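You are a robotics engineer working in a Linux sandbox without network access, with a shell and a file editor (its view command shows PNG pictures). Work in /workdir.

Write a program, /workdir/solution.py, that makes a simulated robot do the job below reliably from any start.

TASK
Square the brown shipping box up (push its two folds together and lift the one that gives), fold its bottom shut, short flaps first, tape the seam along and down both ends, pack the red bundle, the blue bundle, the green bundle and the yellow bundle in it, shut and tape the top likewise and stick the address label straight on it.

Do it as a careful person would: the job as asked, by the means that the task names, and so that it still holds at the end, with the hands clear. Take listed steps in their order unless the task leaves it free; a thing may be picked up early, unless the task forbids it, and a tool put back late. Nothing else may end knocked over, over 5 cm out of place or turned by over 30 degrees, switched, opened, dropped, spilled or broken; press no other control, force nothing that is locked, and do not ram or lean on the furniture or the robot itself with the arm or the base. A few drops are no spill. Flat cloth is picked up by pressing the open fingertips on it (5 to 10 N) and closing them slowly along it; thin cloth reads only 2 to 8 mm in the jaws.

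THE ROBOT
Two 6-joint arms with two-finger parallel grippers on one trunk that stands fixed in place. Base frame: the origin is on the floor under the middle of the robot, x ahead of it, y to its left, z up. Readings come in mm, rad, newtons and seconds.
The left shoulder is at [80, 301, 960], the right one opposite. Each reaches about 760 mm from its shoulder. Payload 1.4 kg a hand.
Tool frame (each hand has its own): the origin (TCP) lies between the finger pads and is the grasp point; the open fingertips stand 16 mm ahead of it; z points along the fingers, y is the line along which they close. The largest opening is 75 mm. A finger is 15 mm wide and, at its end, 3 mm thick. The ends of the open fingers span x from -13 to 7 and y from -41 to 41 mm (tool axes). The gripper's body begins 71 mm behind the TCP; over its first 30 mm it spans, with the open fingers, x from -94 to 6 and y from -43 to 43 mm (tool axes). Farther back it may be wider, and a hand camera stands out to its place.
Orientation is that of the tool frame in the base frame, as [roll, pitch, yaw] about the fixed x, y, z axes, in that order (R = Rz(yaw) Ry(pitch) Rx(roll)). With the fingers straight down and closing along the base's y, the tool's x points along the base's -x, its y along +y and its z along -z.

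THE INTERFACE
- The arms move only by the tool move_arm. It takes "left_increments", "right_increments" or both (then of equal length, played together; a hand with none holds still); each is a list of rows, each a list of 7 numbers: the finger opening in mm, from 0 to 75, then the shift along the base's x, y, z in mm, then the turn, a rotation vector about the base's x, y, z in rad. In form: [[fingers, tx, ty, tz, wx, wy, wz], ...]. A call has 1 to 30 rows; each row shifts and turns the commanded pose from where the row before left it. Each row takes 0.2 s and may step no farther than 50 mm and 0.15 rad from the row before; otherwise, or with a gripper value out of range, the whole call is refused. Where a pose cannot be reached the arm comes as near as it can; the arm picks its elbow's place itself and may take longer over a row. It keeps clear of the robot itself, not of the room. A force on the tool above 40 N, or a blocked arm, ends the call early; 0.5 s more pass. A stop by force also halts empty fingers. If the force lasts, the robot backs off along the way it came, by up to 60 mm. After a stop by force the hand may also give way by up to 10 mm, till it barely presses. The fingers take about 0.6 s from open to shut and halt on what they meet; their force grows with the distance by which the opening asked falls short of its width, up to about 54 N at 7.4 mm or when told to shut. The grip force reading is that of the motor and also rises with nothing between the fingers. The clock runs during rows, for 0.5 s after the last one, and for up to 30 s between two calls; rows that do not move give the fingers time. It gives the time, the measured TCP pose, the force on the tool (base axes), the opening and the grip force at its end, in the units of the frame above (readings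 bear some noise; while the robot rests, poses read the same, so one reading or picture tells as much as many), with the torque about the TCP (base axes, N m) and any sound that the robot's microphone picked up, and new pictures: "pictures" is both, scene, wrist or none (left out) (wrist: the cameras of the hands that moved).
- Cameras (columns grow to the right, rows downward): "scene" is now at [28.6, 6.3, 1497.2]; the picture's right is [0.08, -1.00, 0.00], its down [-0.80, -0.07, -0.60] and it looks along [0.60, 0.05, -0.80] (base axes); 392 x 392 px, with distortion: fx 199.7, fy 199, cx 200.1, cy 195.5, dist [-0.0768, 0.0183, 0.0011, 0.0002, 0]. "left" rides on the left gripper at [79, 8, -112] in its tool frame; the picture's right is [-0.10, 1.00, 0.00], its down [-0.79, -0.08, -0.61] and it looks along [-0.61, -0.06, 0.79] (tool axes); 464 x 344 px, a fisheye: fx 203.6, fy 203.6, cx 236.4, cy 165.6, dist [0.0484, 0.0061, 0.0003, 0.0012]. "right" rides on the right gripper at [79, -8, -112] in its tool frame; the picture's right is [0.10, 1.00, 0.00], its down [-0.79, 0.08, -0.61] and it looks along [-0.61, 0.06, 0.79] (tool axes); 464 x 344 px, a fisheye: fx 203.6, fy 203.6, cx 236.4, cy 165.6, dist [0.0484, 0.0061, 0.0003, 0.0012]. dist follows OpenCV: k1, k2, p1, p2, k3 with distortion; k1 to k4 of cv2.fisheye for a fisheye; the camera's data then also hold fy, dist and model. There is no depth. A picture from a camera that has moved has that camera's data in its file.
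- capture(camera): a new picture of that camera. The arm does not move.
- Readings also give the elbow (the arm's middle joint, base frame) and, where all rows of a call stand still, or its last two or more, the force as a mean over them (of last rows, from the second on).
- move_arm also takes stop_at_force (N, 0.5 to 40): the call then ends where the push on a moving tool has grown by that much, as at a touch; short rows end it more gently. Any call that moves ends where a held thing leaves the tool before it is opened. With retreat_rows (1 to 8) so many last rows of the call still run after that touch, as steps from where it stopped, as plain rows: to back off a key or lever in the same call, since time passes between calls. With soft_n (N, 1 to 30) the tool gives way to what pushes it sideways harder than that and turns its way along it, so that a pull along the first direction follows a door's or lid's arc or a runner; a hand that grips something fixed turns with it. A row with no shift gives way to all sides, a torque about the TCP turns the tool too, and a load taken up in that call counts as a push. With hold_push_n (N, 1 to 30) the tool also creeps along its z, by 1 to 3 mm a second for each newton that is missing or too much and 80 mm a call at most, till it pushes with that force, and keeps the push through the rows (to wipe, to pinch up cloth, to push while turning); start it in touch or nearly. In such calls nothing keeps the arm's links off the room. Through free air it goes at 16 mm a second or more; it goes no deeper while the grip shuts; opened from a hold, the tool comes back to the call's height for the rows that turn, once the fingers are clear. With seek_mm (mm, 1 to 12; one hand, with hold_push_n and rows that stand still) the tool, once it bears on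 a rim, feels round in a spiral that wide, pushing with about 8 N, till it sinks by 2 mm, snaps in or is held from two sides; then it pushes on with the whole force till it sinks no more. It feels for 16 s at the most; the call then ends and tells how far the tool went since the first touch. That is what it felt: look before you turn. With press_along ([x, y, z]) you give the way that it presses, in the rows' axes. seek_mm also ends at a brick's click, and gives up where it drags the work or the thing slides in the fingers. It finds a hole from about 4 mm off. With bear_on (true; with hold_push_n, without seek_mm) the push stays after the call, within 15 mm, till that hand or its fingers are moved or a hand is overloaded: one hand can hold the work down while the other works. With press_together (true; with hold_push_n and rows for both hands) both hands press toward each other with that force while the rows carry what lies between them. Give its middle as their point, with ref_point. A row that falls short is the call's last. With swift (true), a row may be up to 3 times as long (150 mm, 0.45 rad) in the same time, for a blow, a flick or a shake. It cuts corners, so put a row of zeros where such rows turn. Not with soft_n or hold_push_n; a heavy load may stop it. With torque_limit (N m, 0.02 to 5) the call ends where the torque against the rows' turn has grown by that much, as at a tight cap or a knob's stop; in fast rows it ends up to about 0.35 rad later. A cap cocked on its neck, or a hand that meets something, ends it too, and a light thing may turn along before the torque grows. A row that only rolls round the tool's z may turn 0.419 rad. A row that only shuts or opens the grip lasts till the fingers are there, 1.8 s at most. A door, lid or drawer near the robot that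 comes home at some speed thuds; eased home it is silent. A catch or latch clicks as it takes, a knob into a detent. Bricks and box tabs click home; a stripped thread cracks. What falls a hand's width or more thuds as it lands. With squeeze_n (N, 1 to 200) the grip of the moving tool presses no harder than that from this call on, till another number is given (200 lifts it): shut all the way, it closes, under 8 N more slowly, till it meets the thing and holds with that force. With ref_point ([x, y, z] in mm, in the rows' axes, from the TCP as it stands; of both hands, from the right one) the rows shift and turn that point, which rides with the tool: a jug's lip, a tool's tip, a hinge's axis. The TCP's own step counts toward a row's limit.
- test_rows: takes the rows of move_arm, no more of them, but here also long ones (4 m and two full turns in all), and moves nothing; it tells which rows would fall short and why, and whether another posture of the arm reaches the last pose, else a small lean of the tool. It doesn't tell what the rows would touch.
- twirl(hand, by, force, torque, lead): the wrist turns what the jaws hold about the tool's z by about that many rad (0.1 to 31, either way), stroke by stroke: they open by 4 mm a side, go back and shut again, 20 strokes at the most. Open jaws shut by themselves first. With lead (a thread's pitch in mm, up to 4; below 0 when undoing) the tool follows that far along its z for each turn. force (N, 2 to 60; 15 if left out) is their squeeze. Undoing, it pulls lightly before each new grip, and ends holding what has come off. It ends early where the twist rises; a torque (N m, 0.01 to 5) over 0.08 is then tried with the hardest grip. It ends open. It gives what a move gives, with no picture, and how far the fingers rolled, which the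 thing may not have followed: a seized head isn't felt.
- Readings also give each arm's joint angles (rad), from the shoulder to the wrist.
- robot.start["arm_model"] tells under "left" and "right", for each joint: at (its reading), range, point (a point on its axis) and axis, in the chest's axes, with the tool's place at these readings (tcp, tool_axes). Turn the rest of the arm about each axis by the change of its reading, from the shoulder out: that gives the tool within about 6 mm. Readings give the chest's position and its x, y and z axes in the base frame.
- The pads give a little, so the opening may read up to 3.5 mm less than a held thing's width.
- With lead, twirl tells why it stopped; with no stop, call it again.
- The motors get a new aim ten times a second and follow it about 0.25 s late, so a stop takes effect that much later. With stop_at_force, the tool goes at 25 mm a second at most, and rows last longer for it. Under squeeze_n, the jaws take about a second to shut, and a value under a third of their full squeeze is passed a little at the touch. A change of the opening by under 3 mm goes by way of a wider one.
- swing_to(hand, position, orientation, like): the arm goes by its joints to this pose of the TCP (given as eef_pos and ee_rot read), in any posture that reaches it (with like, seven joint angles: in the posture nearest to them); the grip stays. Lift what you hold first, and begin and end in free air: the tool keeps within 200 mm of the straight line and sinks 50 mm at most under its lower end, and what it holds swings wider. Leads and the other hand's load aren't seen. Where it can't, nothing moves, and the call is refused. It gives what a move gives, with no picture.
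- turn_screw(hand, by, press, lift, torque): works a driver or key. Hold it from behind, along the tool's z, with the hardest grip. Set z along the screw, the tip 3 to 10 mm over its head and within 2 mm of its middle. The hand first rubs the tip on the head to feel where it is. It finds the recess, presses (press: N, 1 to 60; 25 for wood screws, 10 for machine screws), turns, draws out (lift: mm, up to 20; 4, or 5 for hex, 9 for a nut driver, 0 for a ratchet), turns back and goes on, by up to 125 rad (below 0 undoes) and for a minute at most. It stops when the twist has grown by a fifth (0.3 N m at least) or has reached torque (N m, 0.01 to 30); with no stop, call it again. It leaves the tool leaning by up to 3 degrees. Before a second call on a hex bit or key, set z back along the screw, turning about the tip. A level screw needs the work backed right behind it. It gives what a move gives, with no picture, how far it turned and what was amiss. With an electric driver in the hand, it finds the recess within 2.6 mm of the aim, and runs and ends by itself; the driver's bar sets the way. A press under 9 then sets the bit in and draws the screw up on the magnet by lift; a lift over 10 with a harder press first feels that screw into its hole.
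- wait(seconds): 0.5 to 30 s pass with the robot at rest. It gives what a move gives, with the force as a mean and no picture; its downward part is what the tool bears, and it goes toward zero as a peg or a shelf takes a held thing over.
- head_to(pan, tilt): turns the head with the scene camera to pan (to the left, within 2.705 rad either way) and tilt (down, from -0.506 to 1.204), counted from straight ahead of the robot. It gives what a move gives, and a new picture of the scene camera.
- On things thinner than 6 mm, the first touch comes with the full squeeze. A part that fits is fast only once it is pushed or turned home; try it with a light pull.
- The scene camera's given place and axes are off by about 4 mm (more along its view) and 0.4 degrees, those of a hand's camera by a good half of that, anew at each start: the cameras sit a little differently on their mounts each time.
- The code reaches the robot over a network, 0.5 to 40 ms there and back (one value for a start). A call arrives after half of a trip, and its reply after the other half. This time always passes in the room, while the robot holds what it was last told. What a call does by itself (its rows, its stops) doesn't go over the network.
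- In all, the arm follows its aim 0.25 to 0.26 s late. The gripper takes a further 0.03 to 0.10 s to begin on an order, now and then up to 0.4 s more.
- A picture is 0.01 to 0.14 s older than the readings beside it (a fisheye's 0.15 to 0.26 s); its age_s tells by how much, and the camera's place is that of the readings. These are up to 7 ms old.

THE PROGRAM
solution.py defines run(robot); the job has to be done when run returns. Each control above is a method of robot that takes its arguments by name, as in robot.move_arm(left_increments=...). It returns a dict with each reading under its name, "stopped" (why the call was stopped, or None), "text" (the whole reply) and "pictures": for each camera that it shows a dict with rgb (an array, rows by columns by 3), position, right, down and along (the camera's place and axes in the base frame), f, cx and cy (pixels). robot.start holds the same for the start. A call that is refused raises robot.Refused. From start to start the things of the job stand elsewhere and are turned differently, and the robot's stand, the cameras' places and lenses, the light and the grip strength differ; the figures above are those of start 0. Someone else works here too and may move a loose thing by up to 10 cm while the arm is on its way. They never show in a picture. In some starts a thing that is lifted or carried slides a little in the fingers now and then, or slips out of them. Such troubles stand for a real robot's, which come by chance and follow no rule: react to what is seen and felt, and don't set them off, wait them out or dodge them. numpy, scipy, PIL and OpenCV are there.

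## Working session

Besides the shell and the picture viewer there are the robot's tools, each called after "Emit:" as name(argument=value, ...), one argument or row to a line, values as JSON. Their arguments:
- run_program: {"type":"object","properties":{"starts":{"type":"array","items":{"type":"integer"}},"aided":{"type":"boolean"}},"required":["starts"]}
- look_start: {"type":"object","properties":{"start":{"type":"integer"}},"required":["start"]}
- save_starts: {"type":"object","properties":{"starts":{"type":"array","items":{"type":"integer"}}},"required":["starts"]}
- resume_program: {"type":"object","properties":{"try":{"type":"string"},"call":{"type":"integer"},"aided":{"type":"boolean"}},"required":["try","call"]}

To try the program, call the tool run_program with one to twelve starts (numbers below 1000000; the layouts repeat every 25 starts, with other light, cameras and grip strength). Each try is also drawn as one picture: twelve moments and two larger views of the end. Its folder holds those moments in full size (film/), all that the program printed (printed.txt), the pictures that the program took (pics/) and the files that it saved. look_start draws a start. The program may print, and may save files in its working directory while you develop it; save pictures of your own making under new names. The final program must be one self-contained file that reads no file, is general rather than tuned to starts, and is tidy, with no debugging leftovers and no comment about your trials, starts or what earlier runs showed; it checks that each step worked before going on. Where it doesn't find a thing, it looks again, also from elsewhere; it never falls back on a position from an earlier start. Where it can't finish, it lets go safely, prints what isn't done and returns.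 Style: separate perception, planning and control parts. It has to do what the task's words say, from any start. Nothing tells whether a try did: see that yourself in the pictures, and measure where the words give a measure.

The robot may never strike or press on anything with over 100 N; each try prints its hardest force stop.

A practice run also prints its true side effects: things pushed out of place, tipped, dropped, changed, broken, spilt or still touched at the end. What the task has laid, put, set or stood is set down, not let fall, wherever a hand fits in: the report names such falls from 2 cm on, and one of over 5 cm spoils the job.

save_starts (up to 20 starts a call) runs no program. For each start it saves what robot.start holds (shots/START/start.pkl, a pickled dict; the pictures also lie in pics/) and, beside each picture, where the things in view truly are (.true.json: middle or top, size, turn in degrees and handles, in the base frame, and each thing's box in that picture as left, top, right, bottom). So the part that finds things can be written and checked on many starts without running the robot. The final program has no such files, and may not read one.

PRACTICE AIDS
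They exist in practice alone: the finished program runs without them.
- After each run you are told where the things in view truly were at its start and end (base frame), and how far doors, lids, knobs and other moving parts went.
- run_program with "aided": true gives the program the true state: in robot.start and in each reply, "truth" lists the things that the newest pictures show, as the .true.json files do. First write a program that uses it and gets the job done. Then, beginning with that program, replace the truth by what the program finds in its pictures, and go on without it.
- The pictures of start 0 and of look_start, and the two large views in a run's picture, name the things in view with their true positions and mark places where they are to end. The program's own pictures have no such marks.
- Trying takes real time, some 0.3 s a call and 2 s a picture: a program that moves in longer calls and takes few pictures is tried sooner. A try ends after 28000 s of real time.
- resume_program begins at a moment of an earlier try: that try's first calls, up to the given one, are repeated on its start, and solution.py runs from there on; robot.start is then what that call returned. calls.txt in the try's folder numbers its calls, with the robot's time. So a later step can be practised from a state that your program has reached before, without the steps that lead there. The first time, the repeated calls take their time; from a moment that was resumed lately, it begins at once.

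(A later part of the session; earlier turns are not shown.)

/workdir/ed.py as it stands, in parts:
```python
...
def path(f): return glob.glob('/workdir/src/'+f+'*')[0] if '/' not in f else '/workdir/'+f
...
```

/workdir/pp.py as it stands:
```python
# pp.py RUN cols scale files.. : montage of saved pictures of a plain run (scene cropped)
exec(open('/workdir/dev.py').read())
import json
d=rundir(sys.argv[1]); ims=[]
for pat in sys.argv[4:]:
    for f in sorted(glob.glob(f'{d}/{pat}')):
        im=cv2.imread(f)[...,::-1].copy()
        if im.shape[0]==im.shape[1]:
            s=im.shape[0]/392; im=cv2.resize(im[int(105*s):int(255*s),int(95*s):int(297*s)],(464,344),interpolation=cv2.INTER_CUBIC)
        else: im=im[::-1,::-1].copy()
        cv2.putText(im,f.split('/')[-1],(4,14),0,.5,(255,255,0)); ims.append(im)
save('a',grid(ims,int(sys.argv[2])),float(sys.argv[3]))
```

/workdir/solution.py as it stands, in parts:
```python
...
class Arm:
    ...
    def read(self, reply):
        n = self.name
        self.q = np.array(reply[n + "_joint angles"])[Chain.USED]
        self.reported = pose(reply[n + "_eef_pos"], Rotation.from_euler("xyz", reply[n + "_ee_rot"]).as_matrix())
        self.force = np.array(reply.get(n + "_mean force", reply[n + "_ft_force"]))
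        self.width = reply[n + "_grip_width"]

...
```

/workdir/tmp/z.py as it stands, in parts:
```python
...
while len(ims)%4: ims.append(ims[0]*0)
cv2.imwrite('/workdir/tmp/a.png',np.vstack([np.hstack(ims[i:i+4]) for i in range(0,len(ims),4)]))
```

View /workdir/runs/086_start220/film.png

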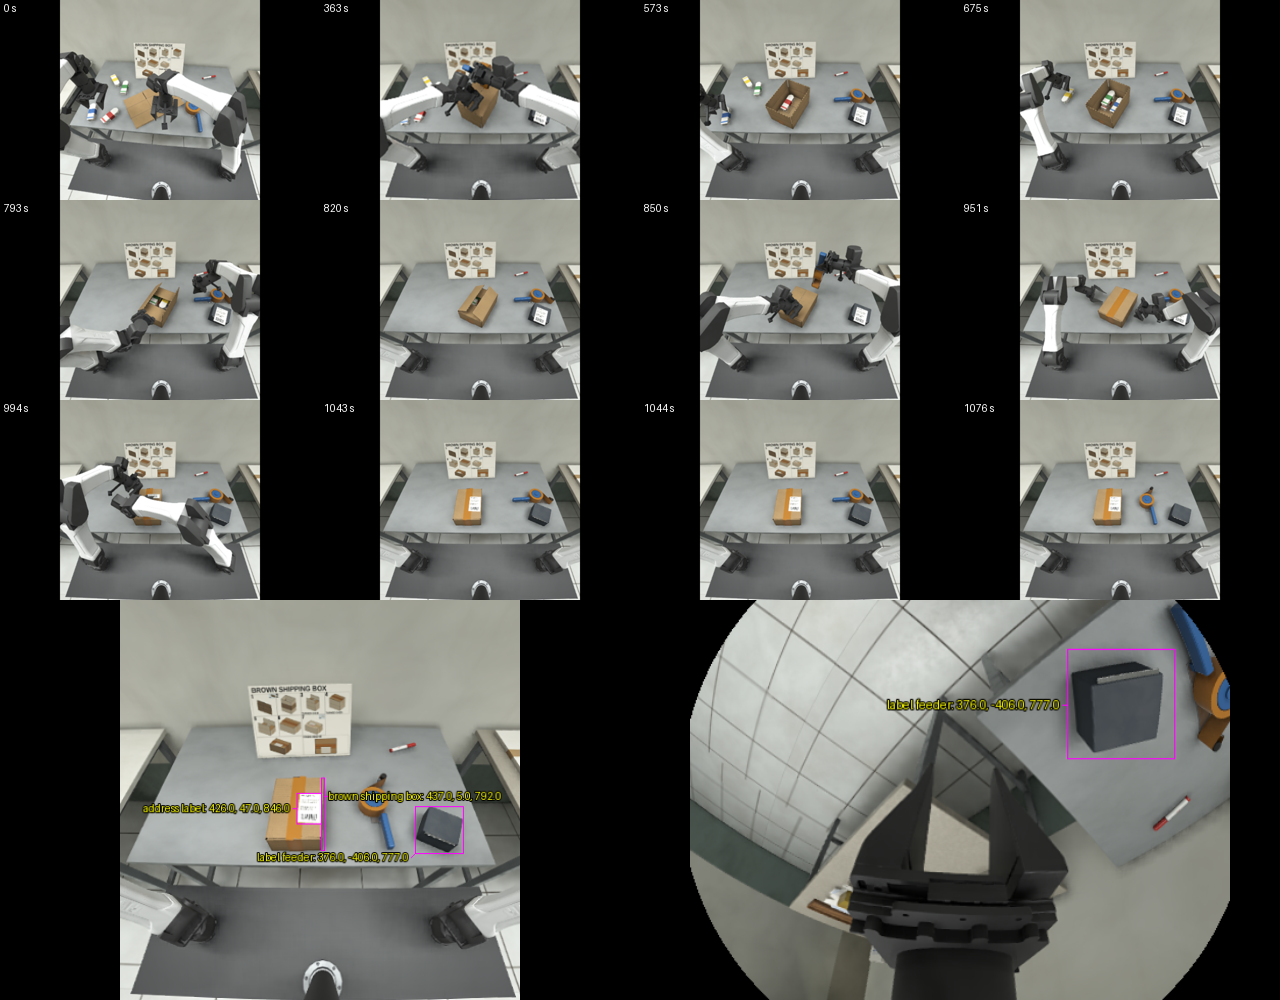

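```bash
cd /workdir && cat > tmp/v.py <<'EOF'
import cv2,sys,glob,os,numpy as np
run=sys.argv[1]
def crop(p,tag):
    im=cv2.imread(p); s=im.shape[0]/392
    im=cv2.resize(im[int(145*s):int(255*s),int(130*s):int(240*s)],(300,300),interpolation=cv2.INTER_CUBIC)
    cv2.putText(im,tag,(4,14),0,.5,(0,255,255)); return im
tiles=[]
for d in sorted(glob.glob(f'runs/{run}_start*')):
    ps=sorted((int(os.path.basename(p).split('_')[0]),p) for p in glob.glob(d+'/pics/*.png'))
    after=[ps[i+1] for i in range(len(ps)-1) if ps[i+1][0]-ps[i][0]>=30 and 'right' in ps[i][1]]
    top=after[-1][0]
    lastleft=max(n for n,p in ps if 'left' in p and n<top-60)
    packed=next(p for n,p in ps if n>lastleft and 'scene' in p)
    end=sorted(glob.glob(d+'/film/*.png'))[-1]
    t=d.split('start')[1]
    tiles+= [crop(after[0][1],t+' bottom'),crop(packed,t+' packed'),crop(end,t+' end')]
while len(tiles)%6: tiles.append(tiles[0]*0)
cv2.imwrite('tmp/a.png',np.vstack([np.hstack(tiles[i:i+6]) for i in range(0,len(tiles),6)]))
EOF
python3 tmp/v.py 086; for d in runs/086_start*; do echo "$d: $(cat $d/printed.txt | tr '\n' '|' | cut -c1-300)"; done; grep -il "thud" runs/086_start*/calls.txt
```

```text
runs/086_start203: The box is packed, taped and labelled.|
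runs/086_start206: Trying again: the fingers came down on top of the blue bundle.|The box is packed, taped and labelled.|
runs/086_start207: Trying again: the tape gun slid in the jaws.|The box is packed, taped and labelled.|
runs/086_start208: The box is packed, taped and labelled.|
runs/086_start210: The box is packed, taped and labelled.|
runs/086_start212: The box is packed, taped and labelled.|
runs/086_start213: The box is packed, taped and labelled.|
runs/086_start214: The box is packed, taped and labelled.|
runs/086_start216: The box is packed, taped and labelled.|
runs/086_start217: The box is packed, taped and labelled.|
runs/086_start220: The box is packed, taped and labelled.|
runs/086_start222: Trying again: the robot stopped a move (stopped in row 6 (left hand): the held thing left the tool; the commanded pose is now the measured one).|The box is packed, taped and labelled.|
```

View /workdir/tmp/a.png

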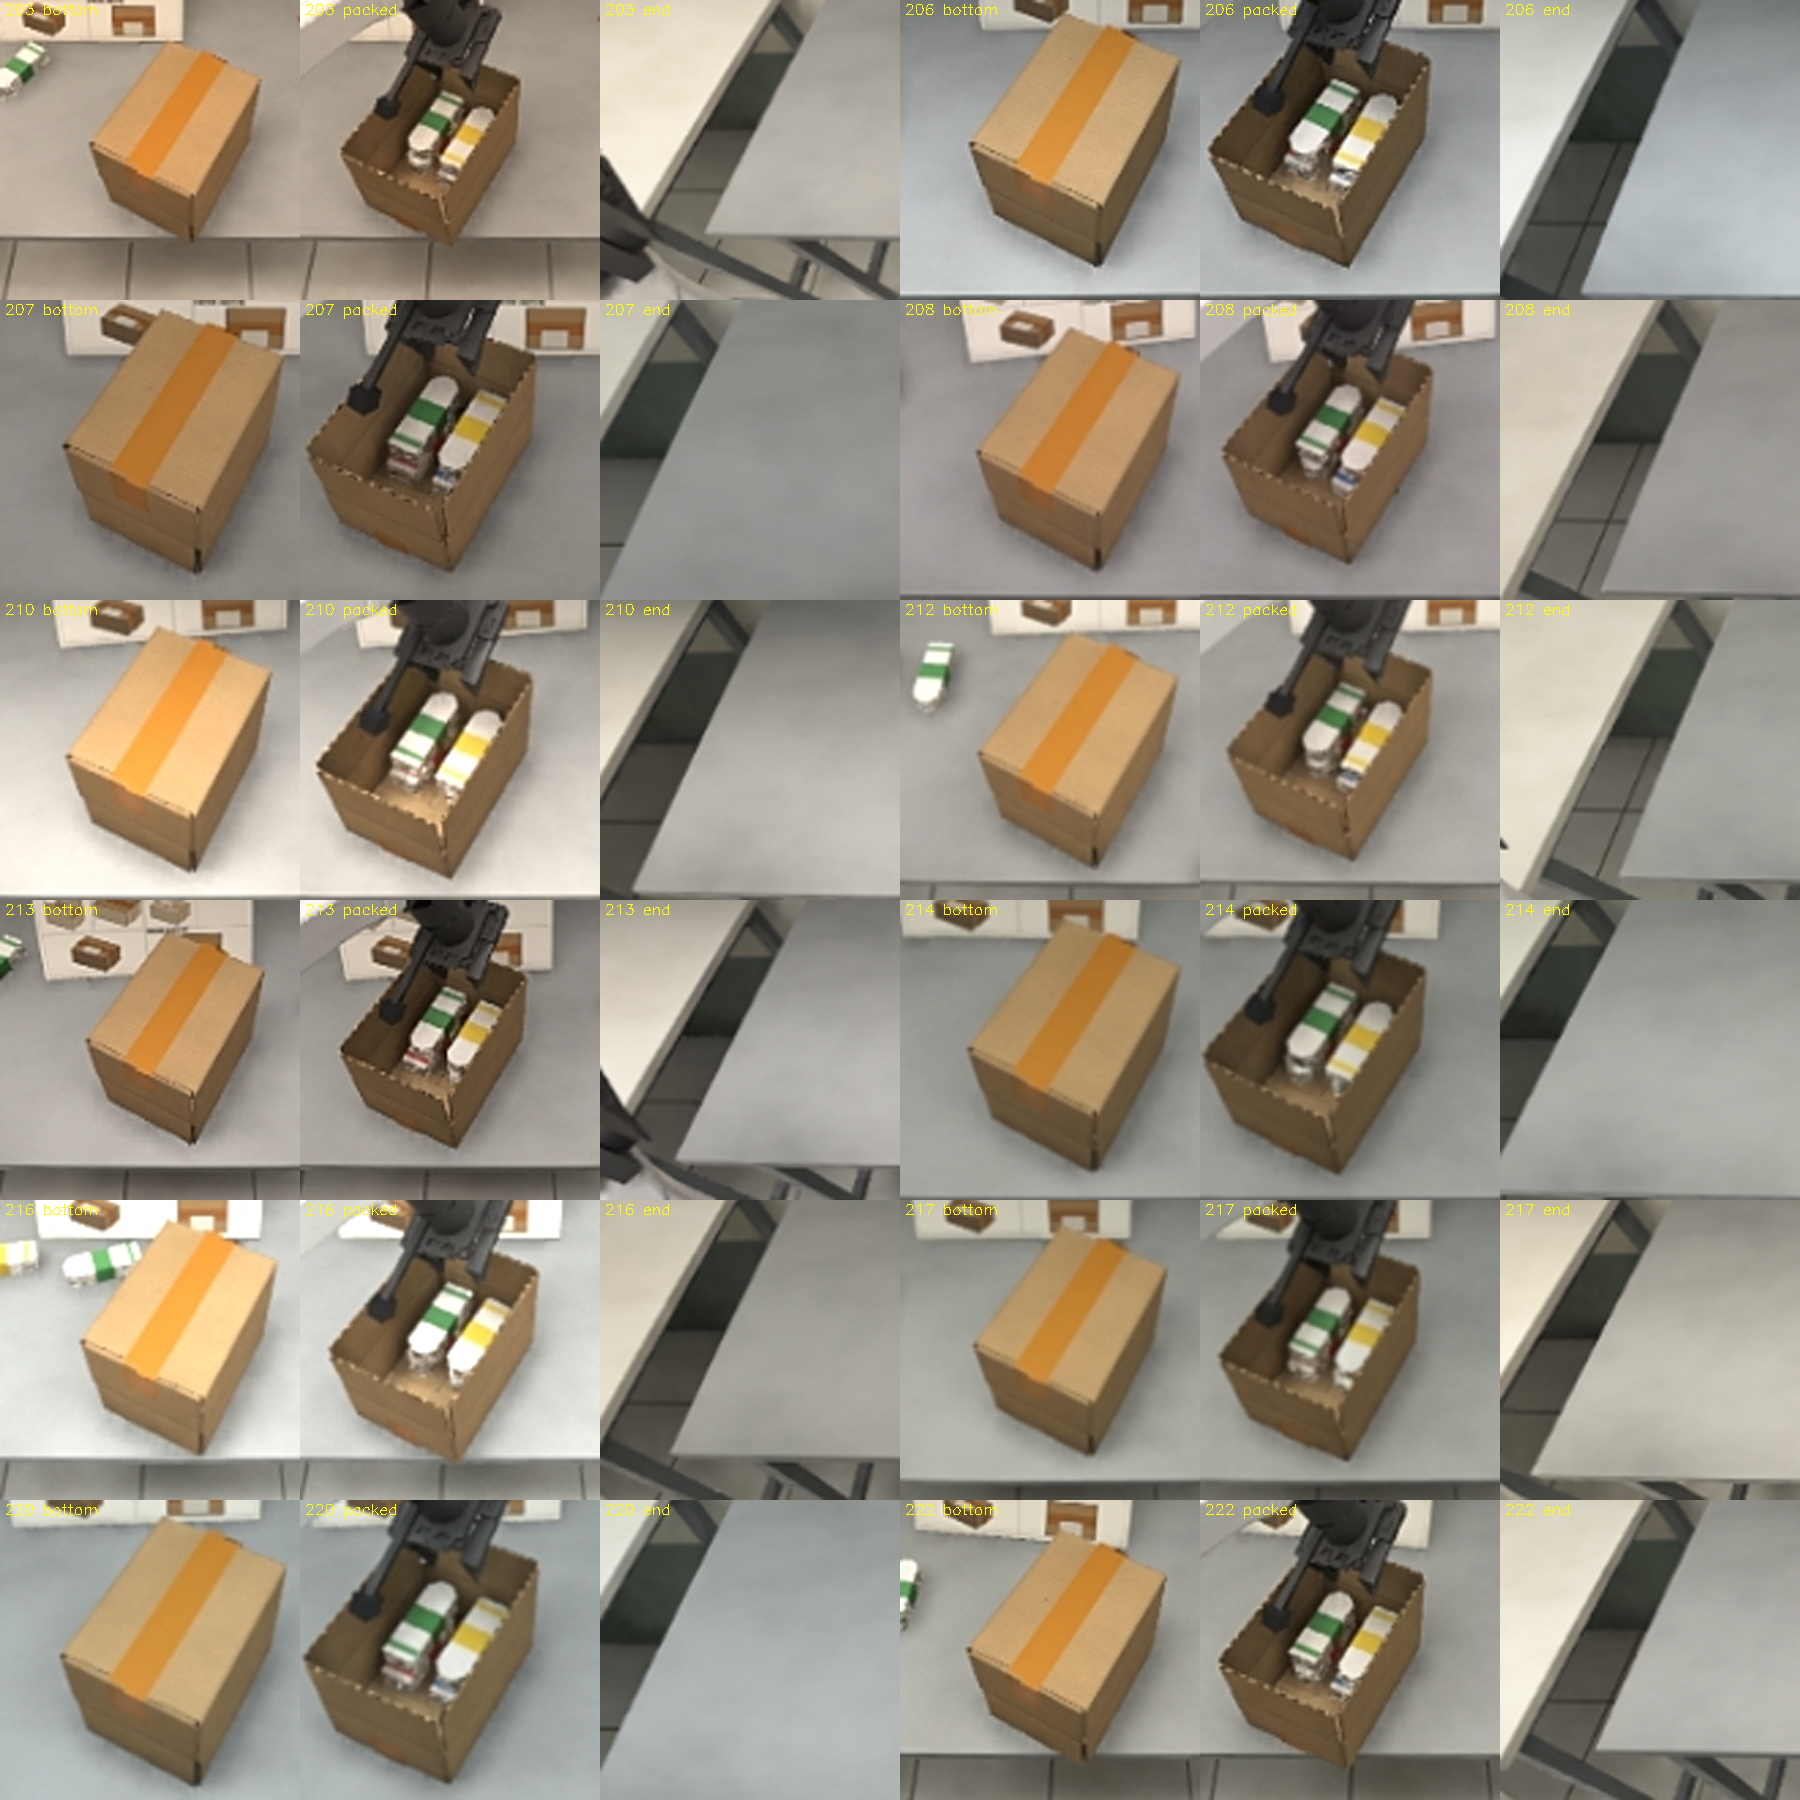

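```bash
cd /workdir && cat > tmp/v2.py <<'EOF'
import cv2,sys,glob,os,numpy as np
run=sys.argv[1]; tiles=[]
for d in sorted(glob.glob(f'runs/{run}_start*')):
    im=cv2.imread(sorted(glob.glob(d+'/film/*.png'))[-1]); h,w=im.shape[:2]; im=im[:,(w-h)//2:(w+h)//2]; s=h/392
    im=cv2.resize(im[int(145*s):int(275*s),int(125*s):int(255*s)],(440,440),interpolation=cv2.INTER_CUBIC)
    cv2.putText(im,d.split('start')[1],(4,16),0,.6,(0,255,255)); tiles.append(im)
cv2.imwrite('tmp/a.png',np.vstack([np.hstack(tiles[i:i+4]) for i in range(0,len(tiles),4)]))
EOF
python3 tmp/v2.py 086; grep -n "left the tool" runs/086_start222/calls.txt | cut -c1-300; head -3 runs/086_start222/calls.txt | cut -c1-200; ls runs/086_start222/pics | grep png | tr '\n' ' '
```

```text
1 4.0 s move_arm
2 5.0 s head_to
3 6.0 s wait
000_left.png 000_right.png 000_scene.png 002_scene.png 004_scene.png 008_left.png 009_right.png 012_left.png 013_right.png 017_left.png 018_right.png 022_left.png 023_right.png 026_left.png 027_right.png 031_left.png 032_right.png 035_scene.png 036_scene.png 038_scene.png 039_scene.png 042_scene.png 044_right.png 066_scene.png 067_scene.png 069_scene.png 071_left.png 076_left.png 088_scene.png 089_scene.png 091_scene.png 093_left.png 102_left.png 113_scene.png 114_scene.png 116_scene.png 128_scene.png 129_scene.png 131_scene.png 143_scene.png 144_scene.png 146_scene.png 157_scene.png 166_scene.png 168_scene.png 169_scene.png 171_scene.png 182_scene.png 183_scene.png 184_scene.png 185_scene.png 187_scene.png 196_scene.png 197_scene.png 198_scene.png 200_scene.png 207_scene.png 209_scene.png 222_scene.png 223_scene.png 225_scene.png 231_scene.png 234_scene.png 238_scene.png 239_scene.png 240_scene.png 241_scene.png 243_scene.png 245_right.png 254_scene.png 256_scene.png 261_scene.png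 262_scene.png 264_right.png 299_scene.png 300_scene.png 301_scene.png 302_scene.png 304_scene.png 306_right.png 322_scene.png 323_scene.png 325_scene.png 332_scene.png 334_scene.png 344_scene.png 345_scene.png 347_scene.png 357_scene.png 359_scene.png 360_scene.png 362_scene.png 363_scene.png 365_left.png 373_scene.png 375_scene.png 377_scene.png 379_left.png 386_left.png 390_scene.png 400_left.png 402_scene.png 403_scene.png 405_scene.png 407_left.png 415_left.png 419_scene.png 430_left.png 432_scene.png 433_scene.png 435_scene.png 437_left.png 444_left.png 448_scene.png 459_left.png 461_scene.png 462_scene.png 463_scene.png 464_scene.png 466_scene.png 468_left.png 478_scene.png 479_scene.png 481_scene.png 483_left.png 490_left.png 498_scene.png 501_left.png 503_scene.png 504_scene.png 506_scene.png 508_left.png 514_left.png 518_scene.png 529_left.png 530_scene.png 532_scene.png 543_scene.png 544_scene.png 546_scene.png 553_scene.png 555_scene.png 562_scene.png 564_scene.png 575_scene.png 576_scene.png 578_scene.png 582_scene.png 585_scene.png 589_scene.png 590_scene.png 591_scene.png 592_scene.png 594_scene.png 596_right.png 602_scene.png 604_scene.png 607_scene.png 608_scene.png 610_right.png 641_scene.png 642_scene.png 643_scene.png 644_scene.png 646_scene.png 655_scene.png 657_scene.png 658_scene.png 659_scene.png 661_scene.png 663_right.png 678_scene.png 680_right.png 682_scene.png 684_scene.png 686_right.png 693_scene.png 695_right.png 697_scene.png 716_scene.png 717_scene.png 718_scene.png 
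```

View /workdir/tmp/a.png

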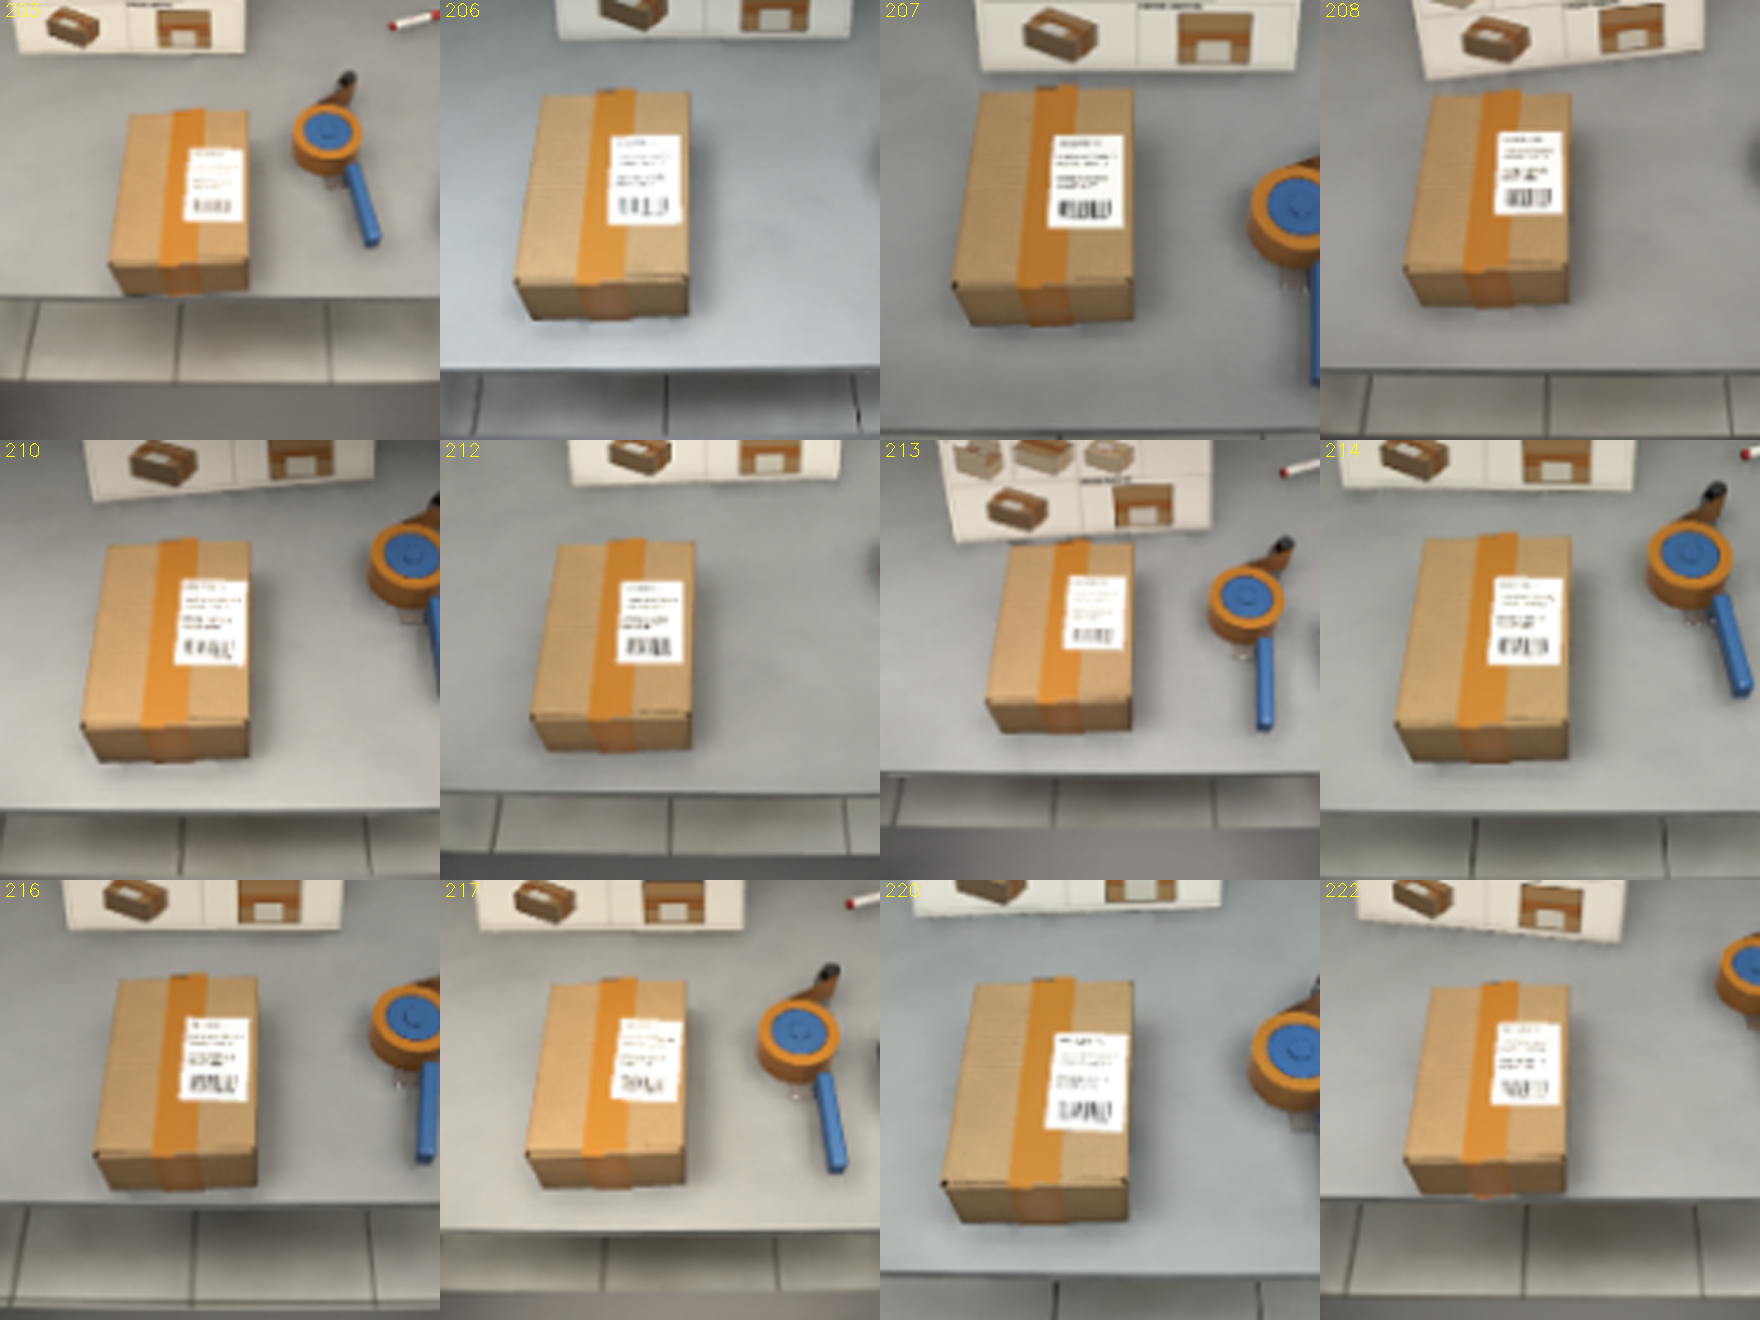

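```bash
cd /workdir && python3 pp.py 086_start222 3 1.3 'pics/332_scene.png' 'pics/344_scene.png' 'pics/357_scene.png' 'pics/490_left.png' 'pics/498_scene.png' 'pics/503_scene.png' 'pics/437_left.png' 'pics/663_right.png' 'pics/680_right.png'
```

```text
(no output)
```

View /workdir/tmp/a.png

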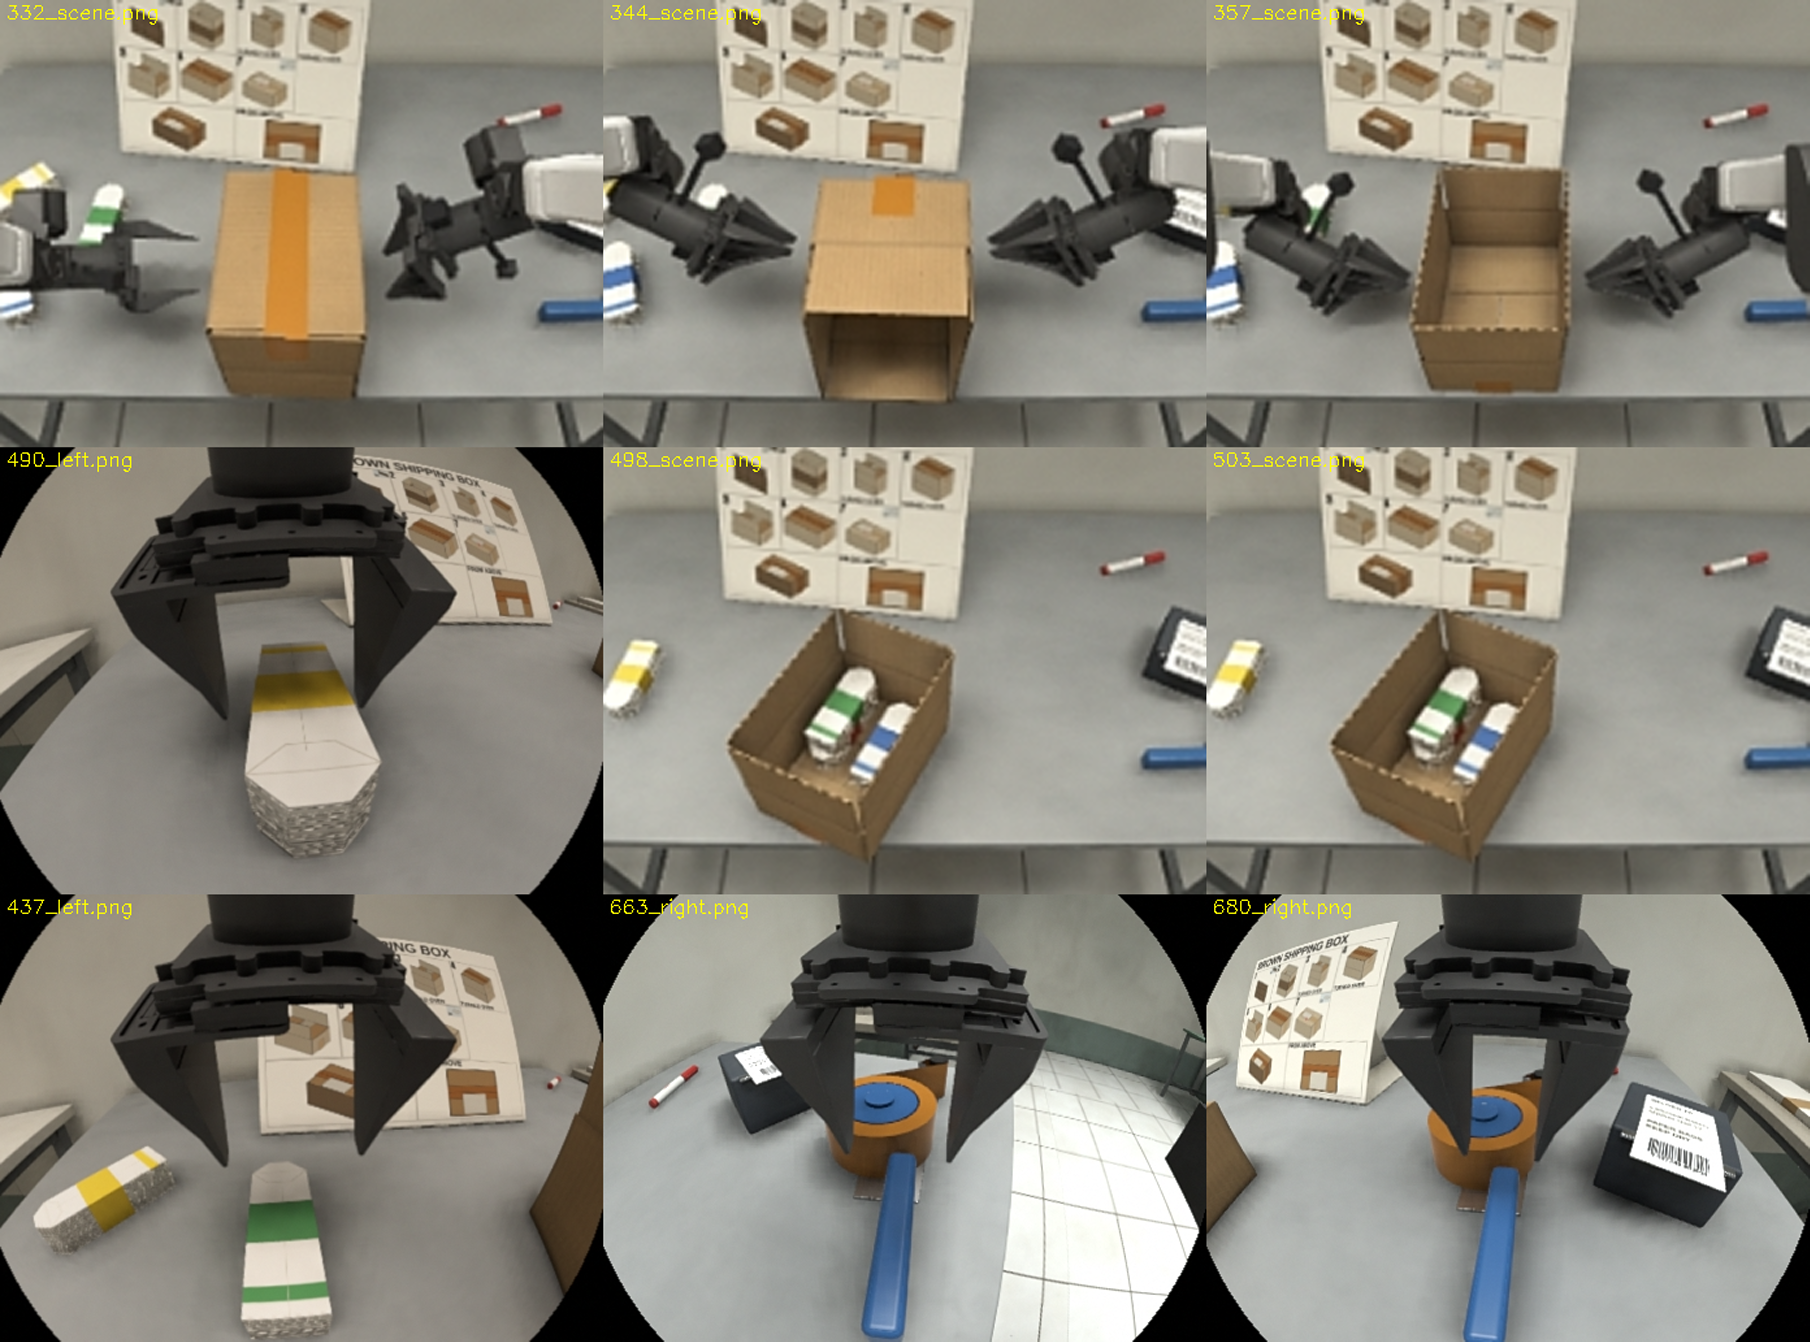

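```bash
cd /workdir && cat src/c3_eyes.py; grep -n "GUN_STANCES\|GUN_EDGES\|def propped\|^ROLL\|^ROLLER" -A3 src/b_things.py | head -70
```

```text
# ============================================================================
# Perception: keeping the scene up to date
# ============================================================================
class Eyes:
    """Finds the things in views and notes them in the scene."""
    # where on the table a thing is sought: height of its frame, middle and half size of the region, turns
    REGIONS = {"box": ((260, 0, 0), (400, 520), range(-45, 46, 5)),
               "gun": ((300, -300, 29), (380, 420), range(0, 360, 10)),
               "feeder": ((250, -370, 75), (300, 270), range(-60, 61, 10)),
               **{colour: ((300, 230, 17), (340, 460), range(0, 360, 15)) for colour in BUNDLES}}
    SURE = {"box": 0.7, "gun": 0.45, "feeder": 0.72, **{colour: 0.42 for colour in BUNDLES}}

    def __init__(self, scene):
        self.scene, self.lit_card, self.doubted = scene, None, []

    def survey(self, view):
        """Find the furniture, in a view that the arms keep out of."""
        self.scene.places.update(table=find_table(view), leaflet=find_leaflet(view))

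    def find(self, name, views, behind=()):
        """Fit a thing where it is thought to be, else search for it. Gives the sighting, if there is one."""
        scene = self.scene
        if name == "gun" and scene.gun_stance is None:
            return self.find_fallen_gun(views)
        parts, others = scene.parts(name), scene.blocks(name, "table", *behind)
        middle, half, turns = self.REGIONS[name]
        around, expected = scene.places["table"] @ pose(middle), None
        if scene.knows(name):
            expected = Sighting(views, lambda: parts, scene.frame(name), others)
            if name == "box":
                around, half = scene.frame(name), (380, 380)

        def credible(sighting):
            hidden = expected and expected.shown < 0.6
            strayed = expected and gap(sighting.place, scene.frame(name))[0] > 130
            return sighting.shown > 0.5 and scene.on_table(sighting.place) and not (strayed and hidden)

        sightings = [expected] if expected else []
        confirmed = expected and expected.worth > self.SURE[name] + 0.12 and (
            name == "box" or expected.shown > 0.6 and gap(expected.place, scene.frame(name))[0] < 25)
        if not confirmed:
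            guesses = [place for view in views for place in likely_places(view, parts, around, half, turns, others)]
            sightings += filter(credible, (Sighting(views, lambda: parts, guess, others) for guess in guesses))
        best = max(sightings, key=lambda s: s.worth * (0.5 + 0.5 * s.shown) + 0.08 * (s is expected), default=None)
        stayed = name in BUNDLES and best is expected is not None and near(best.place, scene.frame(name), 12, 0.2)
        if not best or best.worth < (0.26 if stayed else self.SURE[name]):      # a hand's shadow greys a bundle
            return None
        if name == "feeder":        # its own shadow skews its outline, but not the label's
            best.place[:3, :3] = Sighting(views, lambda: [LABEL], best.place).place[:3, :3]
        scene.put(name, best.place)
        return best

    def stays(self, name, view):
        """Whether a bundle's band is still between the jaws. If it was found here once more, that counts for more."""
        frame, doubted = self.scene.frame(name), self.doubted
        band = apply(frame, lattice(range(-16, 17, 4), range(-16, 17, 4), [17]))[None]
        clear = view.sample(band, view.clear)
        if view.pose[2, 3] < frame[2, 3] + 55 or clear.mean() < 0.2 or any(near(frame, T, 15, 0.2) for T in doubted):
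            return True
        if np.average(likeness(view.sample(band, view.balanced), name), weights=clear) > 0.42:
            return True
        doubted.append(frame)
        return False

    def find_fallen_gun(self, views):
        scene, found = self.scene, {}
        for scene.gun_stance in range(len(GUN_STANCES)):
            scene.places.pop("gun", None)
            if sighting := self.find("gun", views, ["leaflet"]):
                found[scene.gun_stance] = sighting
        scene.gun_stance = max(found, key=lambda stance: found[stance].explains, default=None)
        if found:
            scene.put("gun", found[scene.gun_stance].place)
        return found.get(scene.gun_stance)

    def brightness(self, view, box):
        """Of the box's top, against the table's."""
        height = max(part.corners()[:, 2].max() for part in box.parts)
        top = apply(box.foot, lattice(range(-60, 61, 10), range(-60, 61, 10), [height]))
        table = apply(self.scene.places["table"], lattice(range(30, 400, 20), range(-600, 600, 20), [0]))
        return np.divide(*(np.median(view.sample(points[None]).mean(-1)) for points in (top, table)))

    def turned(self, view, after, before):
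        """Whether the box was turned. Its outlines are alike, but an open end looks dark, and a shut one taped."""
        def fit(box):
            sighting = Sighting([view], lambda: box.parts, box.foot, self.scene.blocks("box", "table"))
            box = box.changed(foot=sighting.place)
            lit = ramp(self.brightness(view, box) / self.lit_card, 0.98, 1.14)
            if box.upright and box.upper == box.SHUT:
                return sighting.worth + 0.2 * ramp(self.tape(view, box).mean(), 0.3, 0.8), box
            return sighting.worth + 0.06 * (1 - lit if box.upright else lit), box

        guesses = [after, before]
        if not after.upright:       # on its narrow wall, it may topple on
            guesses.append(after.changed(stance=ry(90) @ after.stance).settled())
        worths, boxes = zip(*map(fit, guesses))
        best = np.argmax([worths[0] + 0.03, *worths[1:]])
        self.scene.box = boxes[best]
        return guesses[best] is not before

    @staticmethod
    def grasp(arm, views):
        """The tool's pose in the frame of what it holds, which may have slid between the pads."""
        pads = pose(R=rx(90))
        parts = [part.at(inv(pads)) for part in arm.held]
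        sighting = Sighting(views, lambda: parts, arm.pose @ pads)
        return arm.grasp @ pads @ inv(sighting.place) @ arm.pose if sighting.worth > 0.4 else arm.grasp

    def packed(self, name, view, guess=None):
        """Whether a bundle's band shows in the box. If so, the bundle's place there is noted."""
        foot, layer = self.scene.box.foot, len(self.scene.packed) // 2
        patch = Patch(view, foot @ pose(EZ * (42 + 34 * layer)), (115, 80), 2.0)
        band = np.argwhere(cv2.erode(np.uint8(patch.evidence(name) > 0), np.ones((3, 3))))[:, ::-1]
        if len(band) * patch.pitch ** 2 < 350:
            return False
        if guess is None:
            guess = patch.frame @ pose((*(patch.corner + patch.pitch * np.median(band, axis=0)), -17))
        self.scene.packed[name] = inv(foot) @ Sighting([view], lambda: PARTS[name], guess).place
        return True

    @staticmethod
    def tape(view, box):
        """Where tape shows over the seam: at points from the lid's far end on, and last on the near wall."""
        seam = np.vstack([lattice(np.arange(110, -111, -10), [0], [0]),
                          lattice([-box.LENGTH / 2], [0], (-14, -24, -34))])
        points = apply(box.foot @ box.lid, seam[:, None] + np.outer((-6, 6, -65, -50, 50, 65), EY))
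        red, green, _ = np.moveaxis(view.sample(points, view.balanced), -1, 0) + 1
        redder, brighter = (c[:, :2].min(1) / np.median(c[:, 2:], axis=1) for c in (red / green, red))
        return np.r_[redder[:-3], (redder * brighter)[-3:].mean()] > 1.12       # seen at a slant, it shines pale

    def label_taken(self, views):
        """Whether the feeder's top shows dark where the label lay."""
        points = apply(self.scene.frame("feeder"), lattice(range(-10, 51, 10), range(-25, 26, 10), [0]))[None]
        return sum(np.sum(np.sign(view.sample(points).mean(-1) - 0.85 * np.median(view.rgb[view.clear > 0]))
                          * view.sample(points, view.clear)) for view in views) <= 0

    @staticmethod
    def label(views, guess):
        """The label's frame, if it shows near the guess."""
        sighting = Sighting(views, lambda: [LABEL], guess)
        return sighting.place if sighting.worth > 0.5 else None

    def shear(self, views, guesses):
        """Fit the box with the angle between its walls left open, from the best of some guessed boxes."""
        def fit(box):
            return Sighting(views, lambda angle: sheared(angle).parts, box.foot, others, [box.shear], [4])

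        def sheared(angle):
            return guesses[0].changed(shear=np.clip(angle, Carton.FLAT, Carton.OVERBENT))

        others = self.scene.blocks("box", "table")
        best = max(map(fit, guesses), key=lambda s: s.worth)
        self.scene.box = sheared(*best.unknowns).changed(foot=best.place)
        return self.scene.box.shear


16:ROLLER = vec(235, -30, 0)           # in the tape gun's frame: origin in the handle, x toward the head
17:ROLL = vec(129, 27, 0)
18-
19-
20-class Block:
--
90:def propped(lean, toward):
91-    """The tape gun, tipped up off its side plate over the edge that lies at that bearing."""
92-    corners, R = np.vstack([part.corners() for part in PARTS["gun"]]), rz(toward) @ ry(lean) @ rz(-toward)
93-    edge = corners[(corners @ R[2]).argmin()]
--
102:GUN_EDGES = (112, 46, -96)          # those that it can stand on: roll and handle, roll and head, belly
103:GUN_STANCES = [pose(), centred(propped(176, 180)),      # the right way up, upside down, on edge
104:               *(centred(propped(90, edge)) for edge in GUN_EDGES)]
105-
106-
107-class Carton:
--
186:        return GUN_STANCES[self.gun_stance or 0] if name == "gun" else pose()
187-
188-    def put(self, name, place):
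189-        if name == "box":
```

```bash
cd /workdir && cmp solution.py runs/086_start203/solution.py && echo same; sed -n 1,30p solution.py; grep -n "^# [A-Z]" solution.py; grep -n -i "#.*\b\(run\|runs\|tried\|trial\|start [0-9]\|debug\|todo\|earlier\|layout\)\b" solution.py; grep -n "^import\|^from\|imwrite\|np.save\|np.load\|sleep" solution.py; python3 - <<'EOF'
import ast,re,collections
s=open('solution.py').read(); t=ast.parse(s)
words=collections.Counter(re.findall(r'\w+',s))
print('unused:',[n.name for n in ast.walk(t) if isinstance(n,(ast.FunctionDef,ast.ClassDef)) and words[n.name]<2])
EOF
```

```text
same
"""Square up a shipping box, shut and tape its bottom, pack four bundles, shut and tape its top, label it."""
import math
from contextlib import suppress
from functools import cached_property, lru_cache, partial
from itertools import compress, product

import cv2
import numpy as np
from scipy.spatial.distance import cdist
from scipy.spatial.transform import Rotation

# ============================================================================
# Geometry
# ============================================================================
EX, EY, EZ = np.eye(3)
rad = math.radians
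deg = math.degrees


def vec(*a):
    return np.array(a, float)


def unit(v):
    v = np.asarray(v, float)
    return v / np.linalg.norm(v)


def rot(v):
    return cv2.Rodrigues(np.array(v, float))[0]
13:# Geometry
196:# Shapes of the things (mm)
430:# Perception: pictures and colours
558:# Perception: finding things by their coloured outlines
710:# Perception: calibrating arms and cameras on the flat box and the instruction card
808:# Perception: keeping the scene up to date
964:# Planning: reach, clearance and routes
1128:# Planning: moving things about on the table
1370:# Planning: squaring and turning the box
1506:# Planning: flaps, tape, packing and the label
1723:# Control
1985:# Control: looking, grasping and recovering
2205:# Control: the steps of the job
2211:        self.lane = self.steering = 0.0     # how far left of the seam the roller should run, and its correction
2:import math
3:from contextlib import suppress
4:from functools import cached_property, lru_cache, partial
5:from itertools import compress, product
7:import cv2
8:import numpy as np
9:from scipy.spatial.distance import cdist
10:from scipy.spatial.transform import Rotation
unused: []
```

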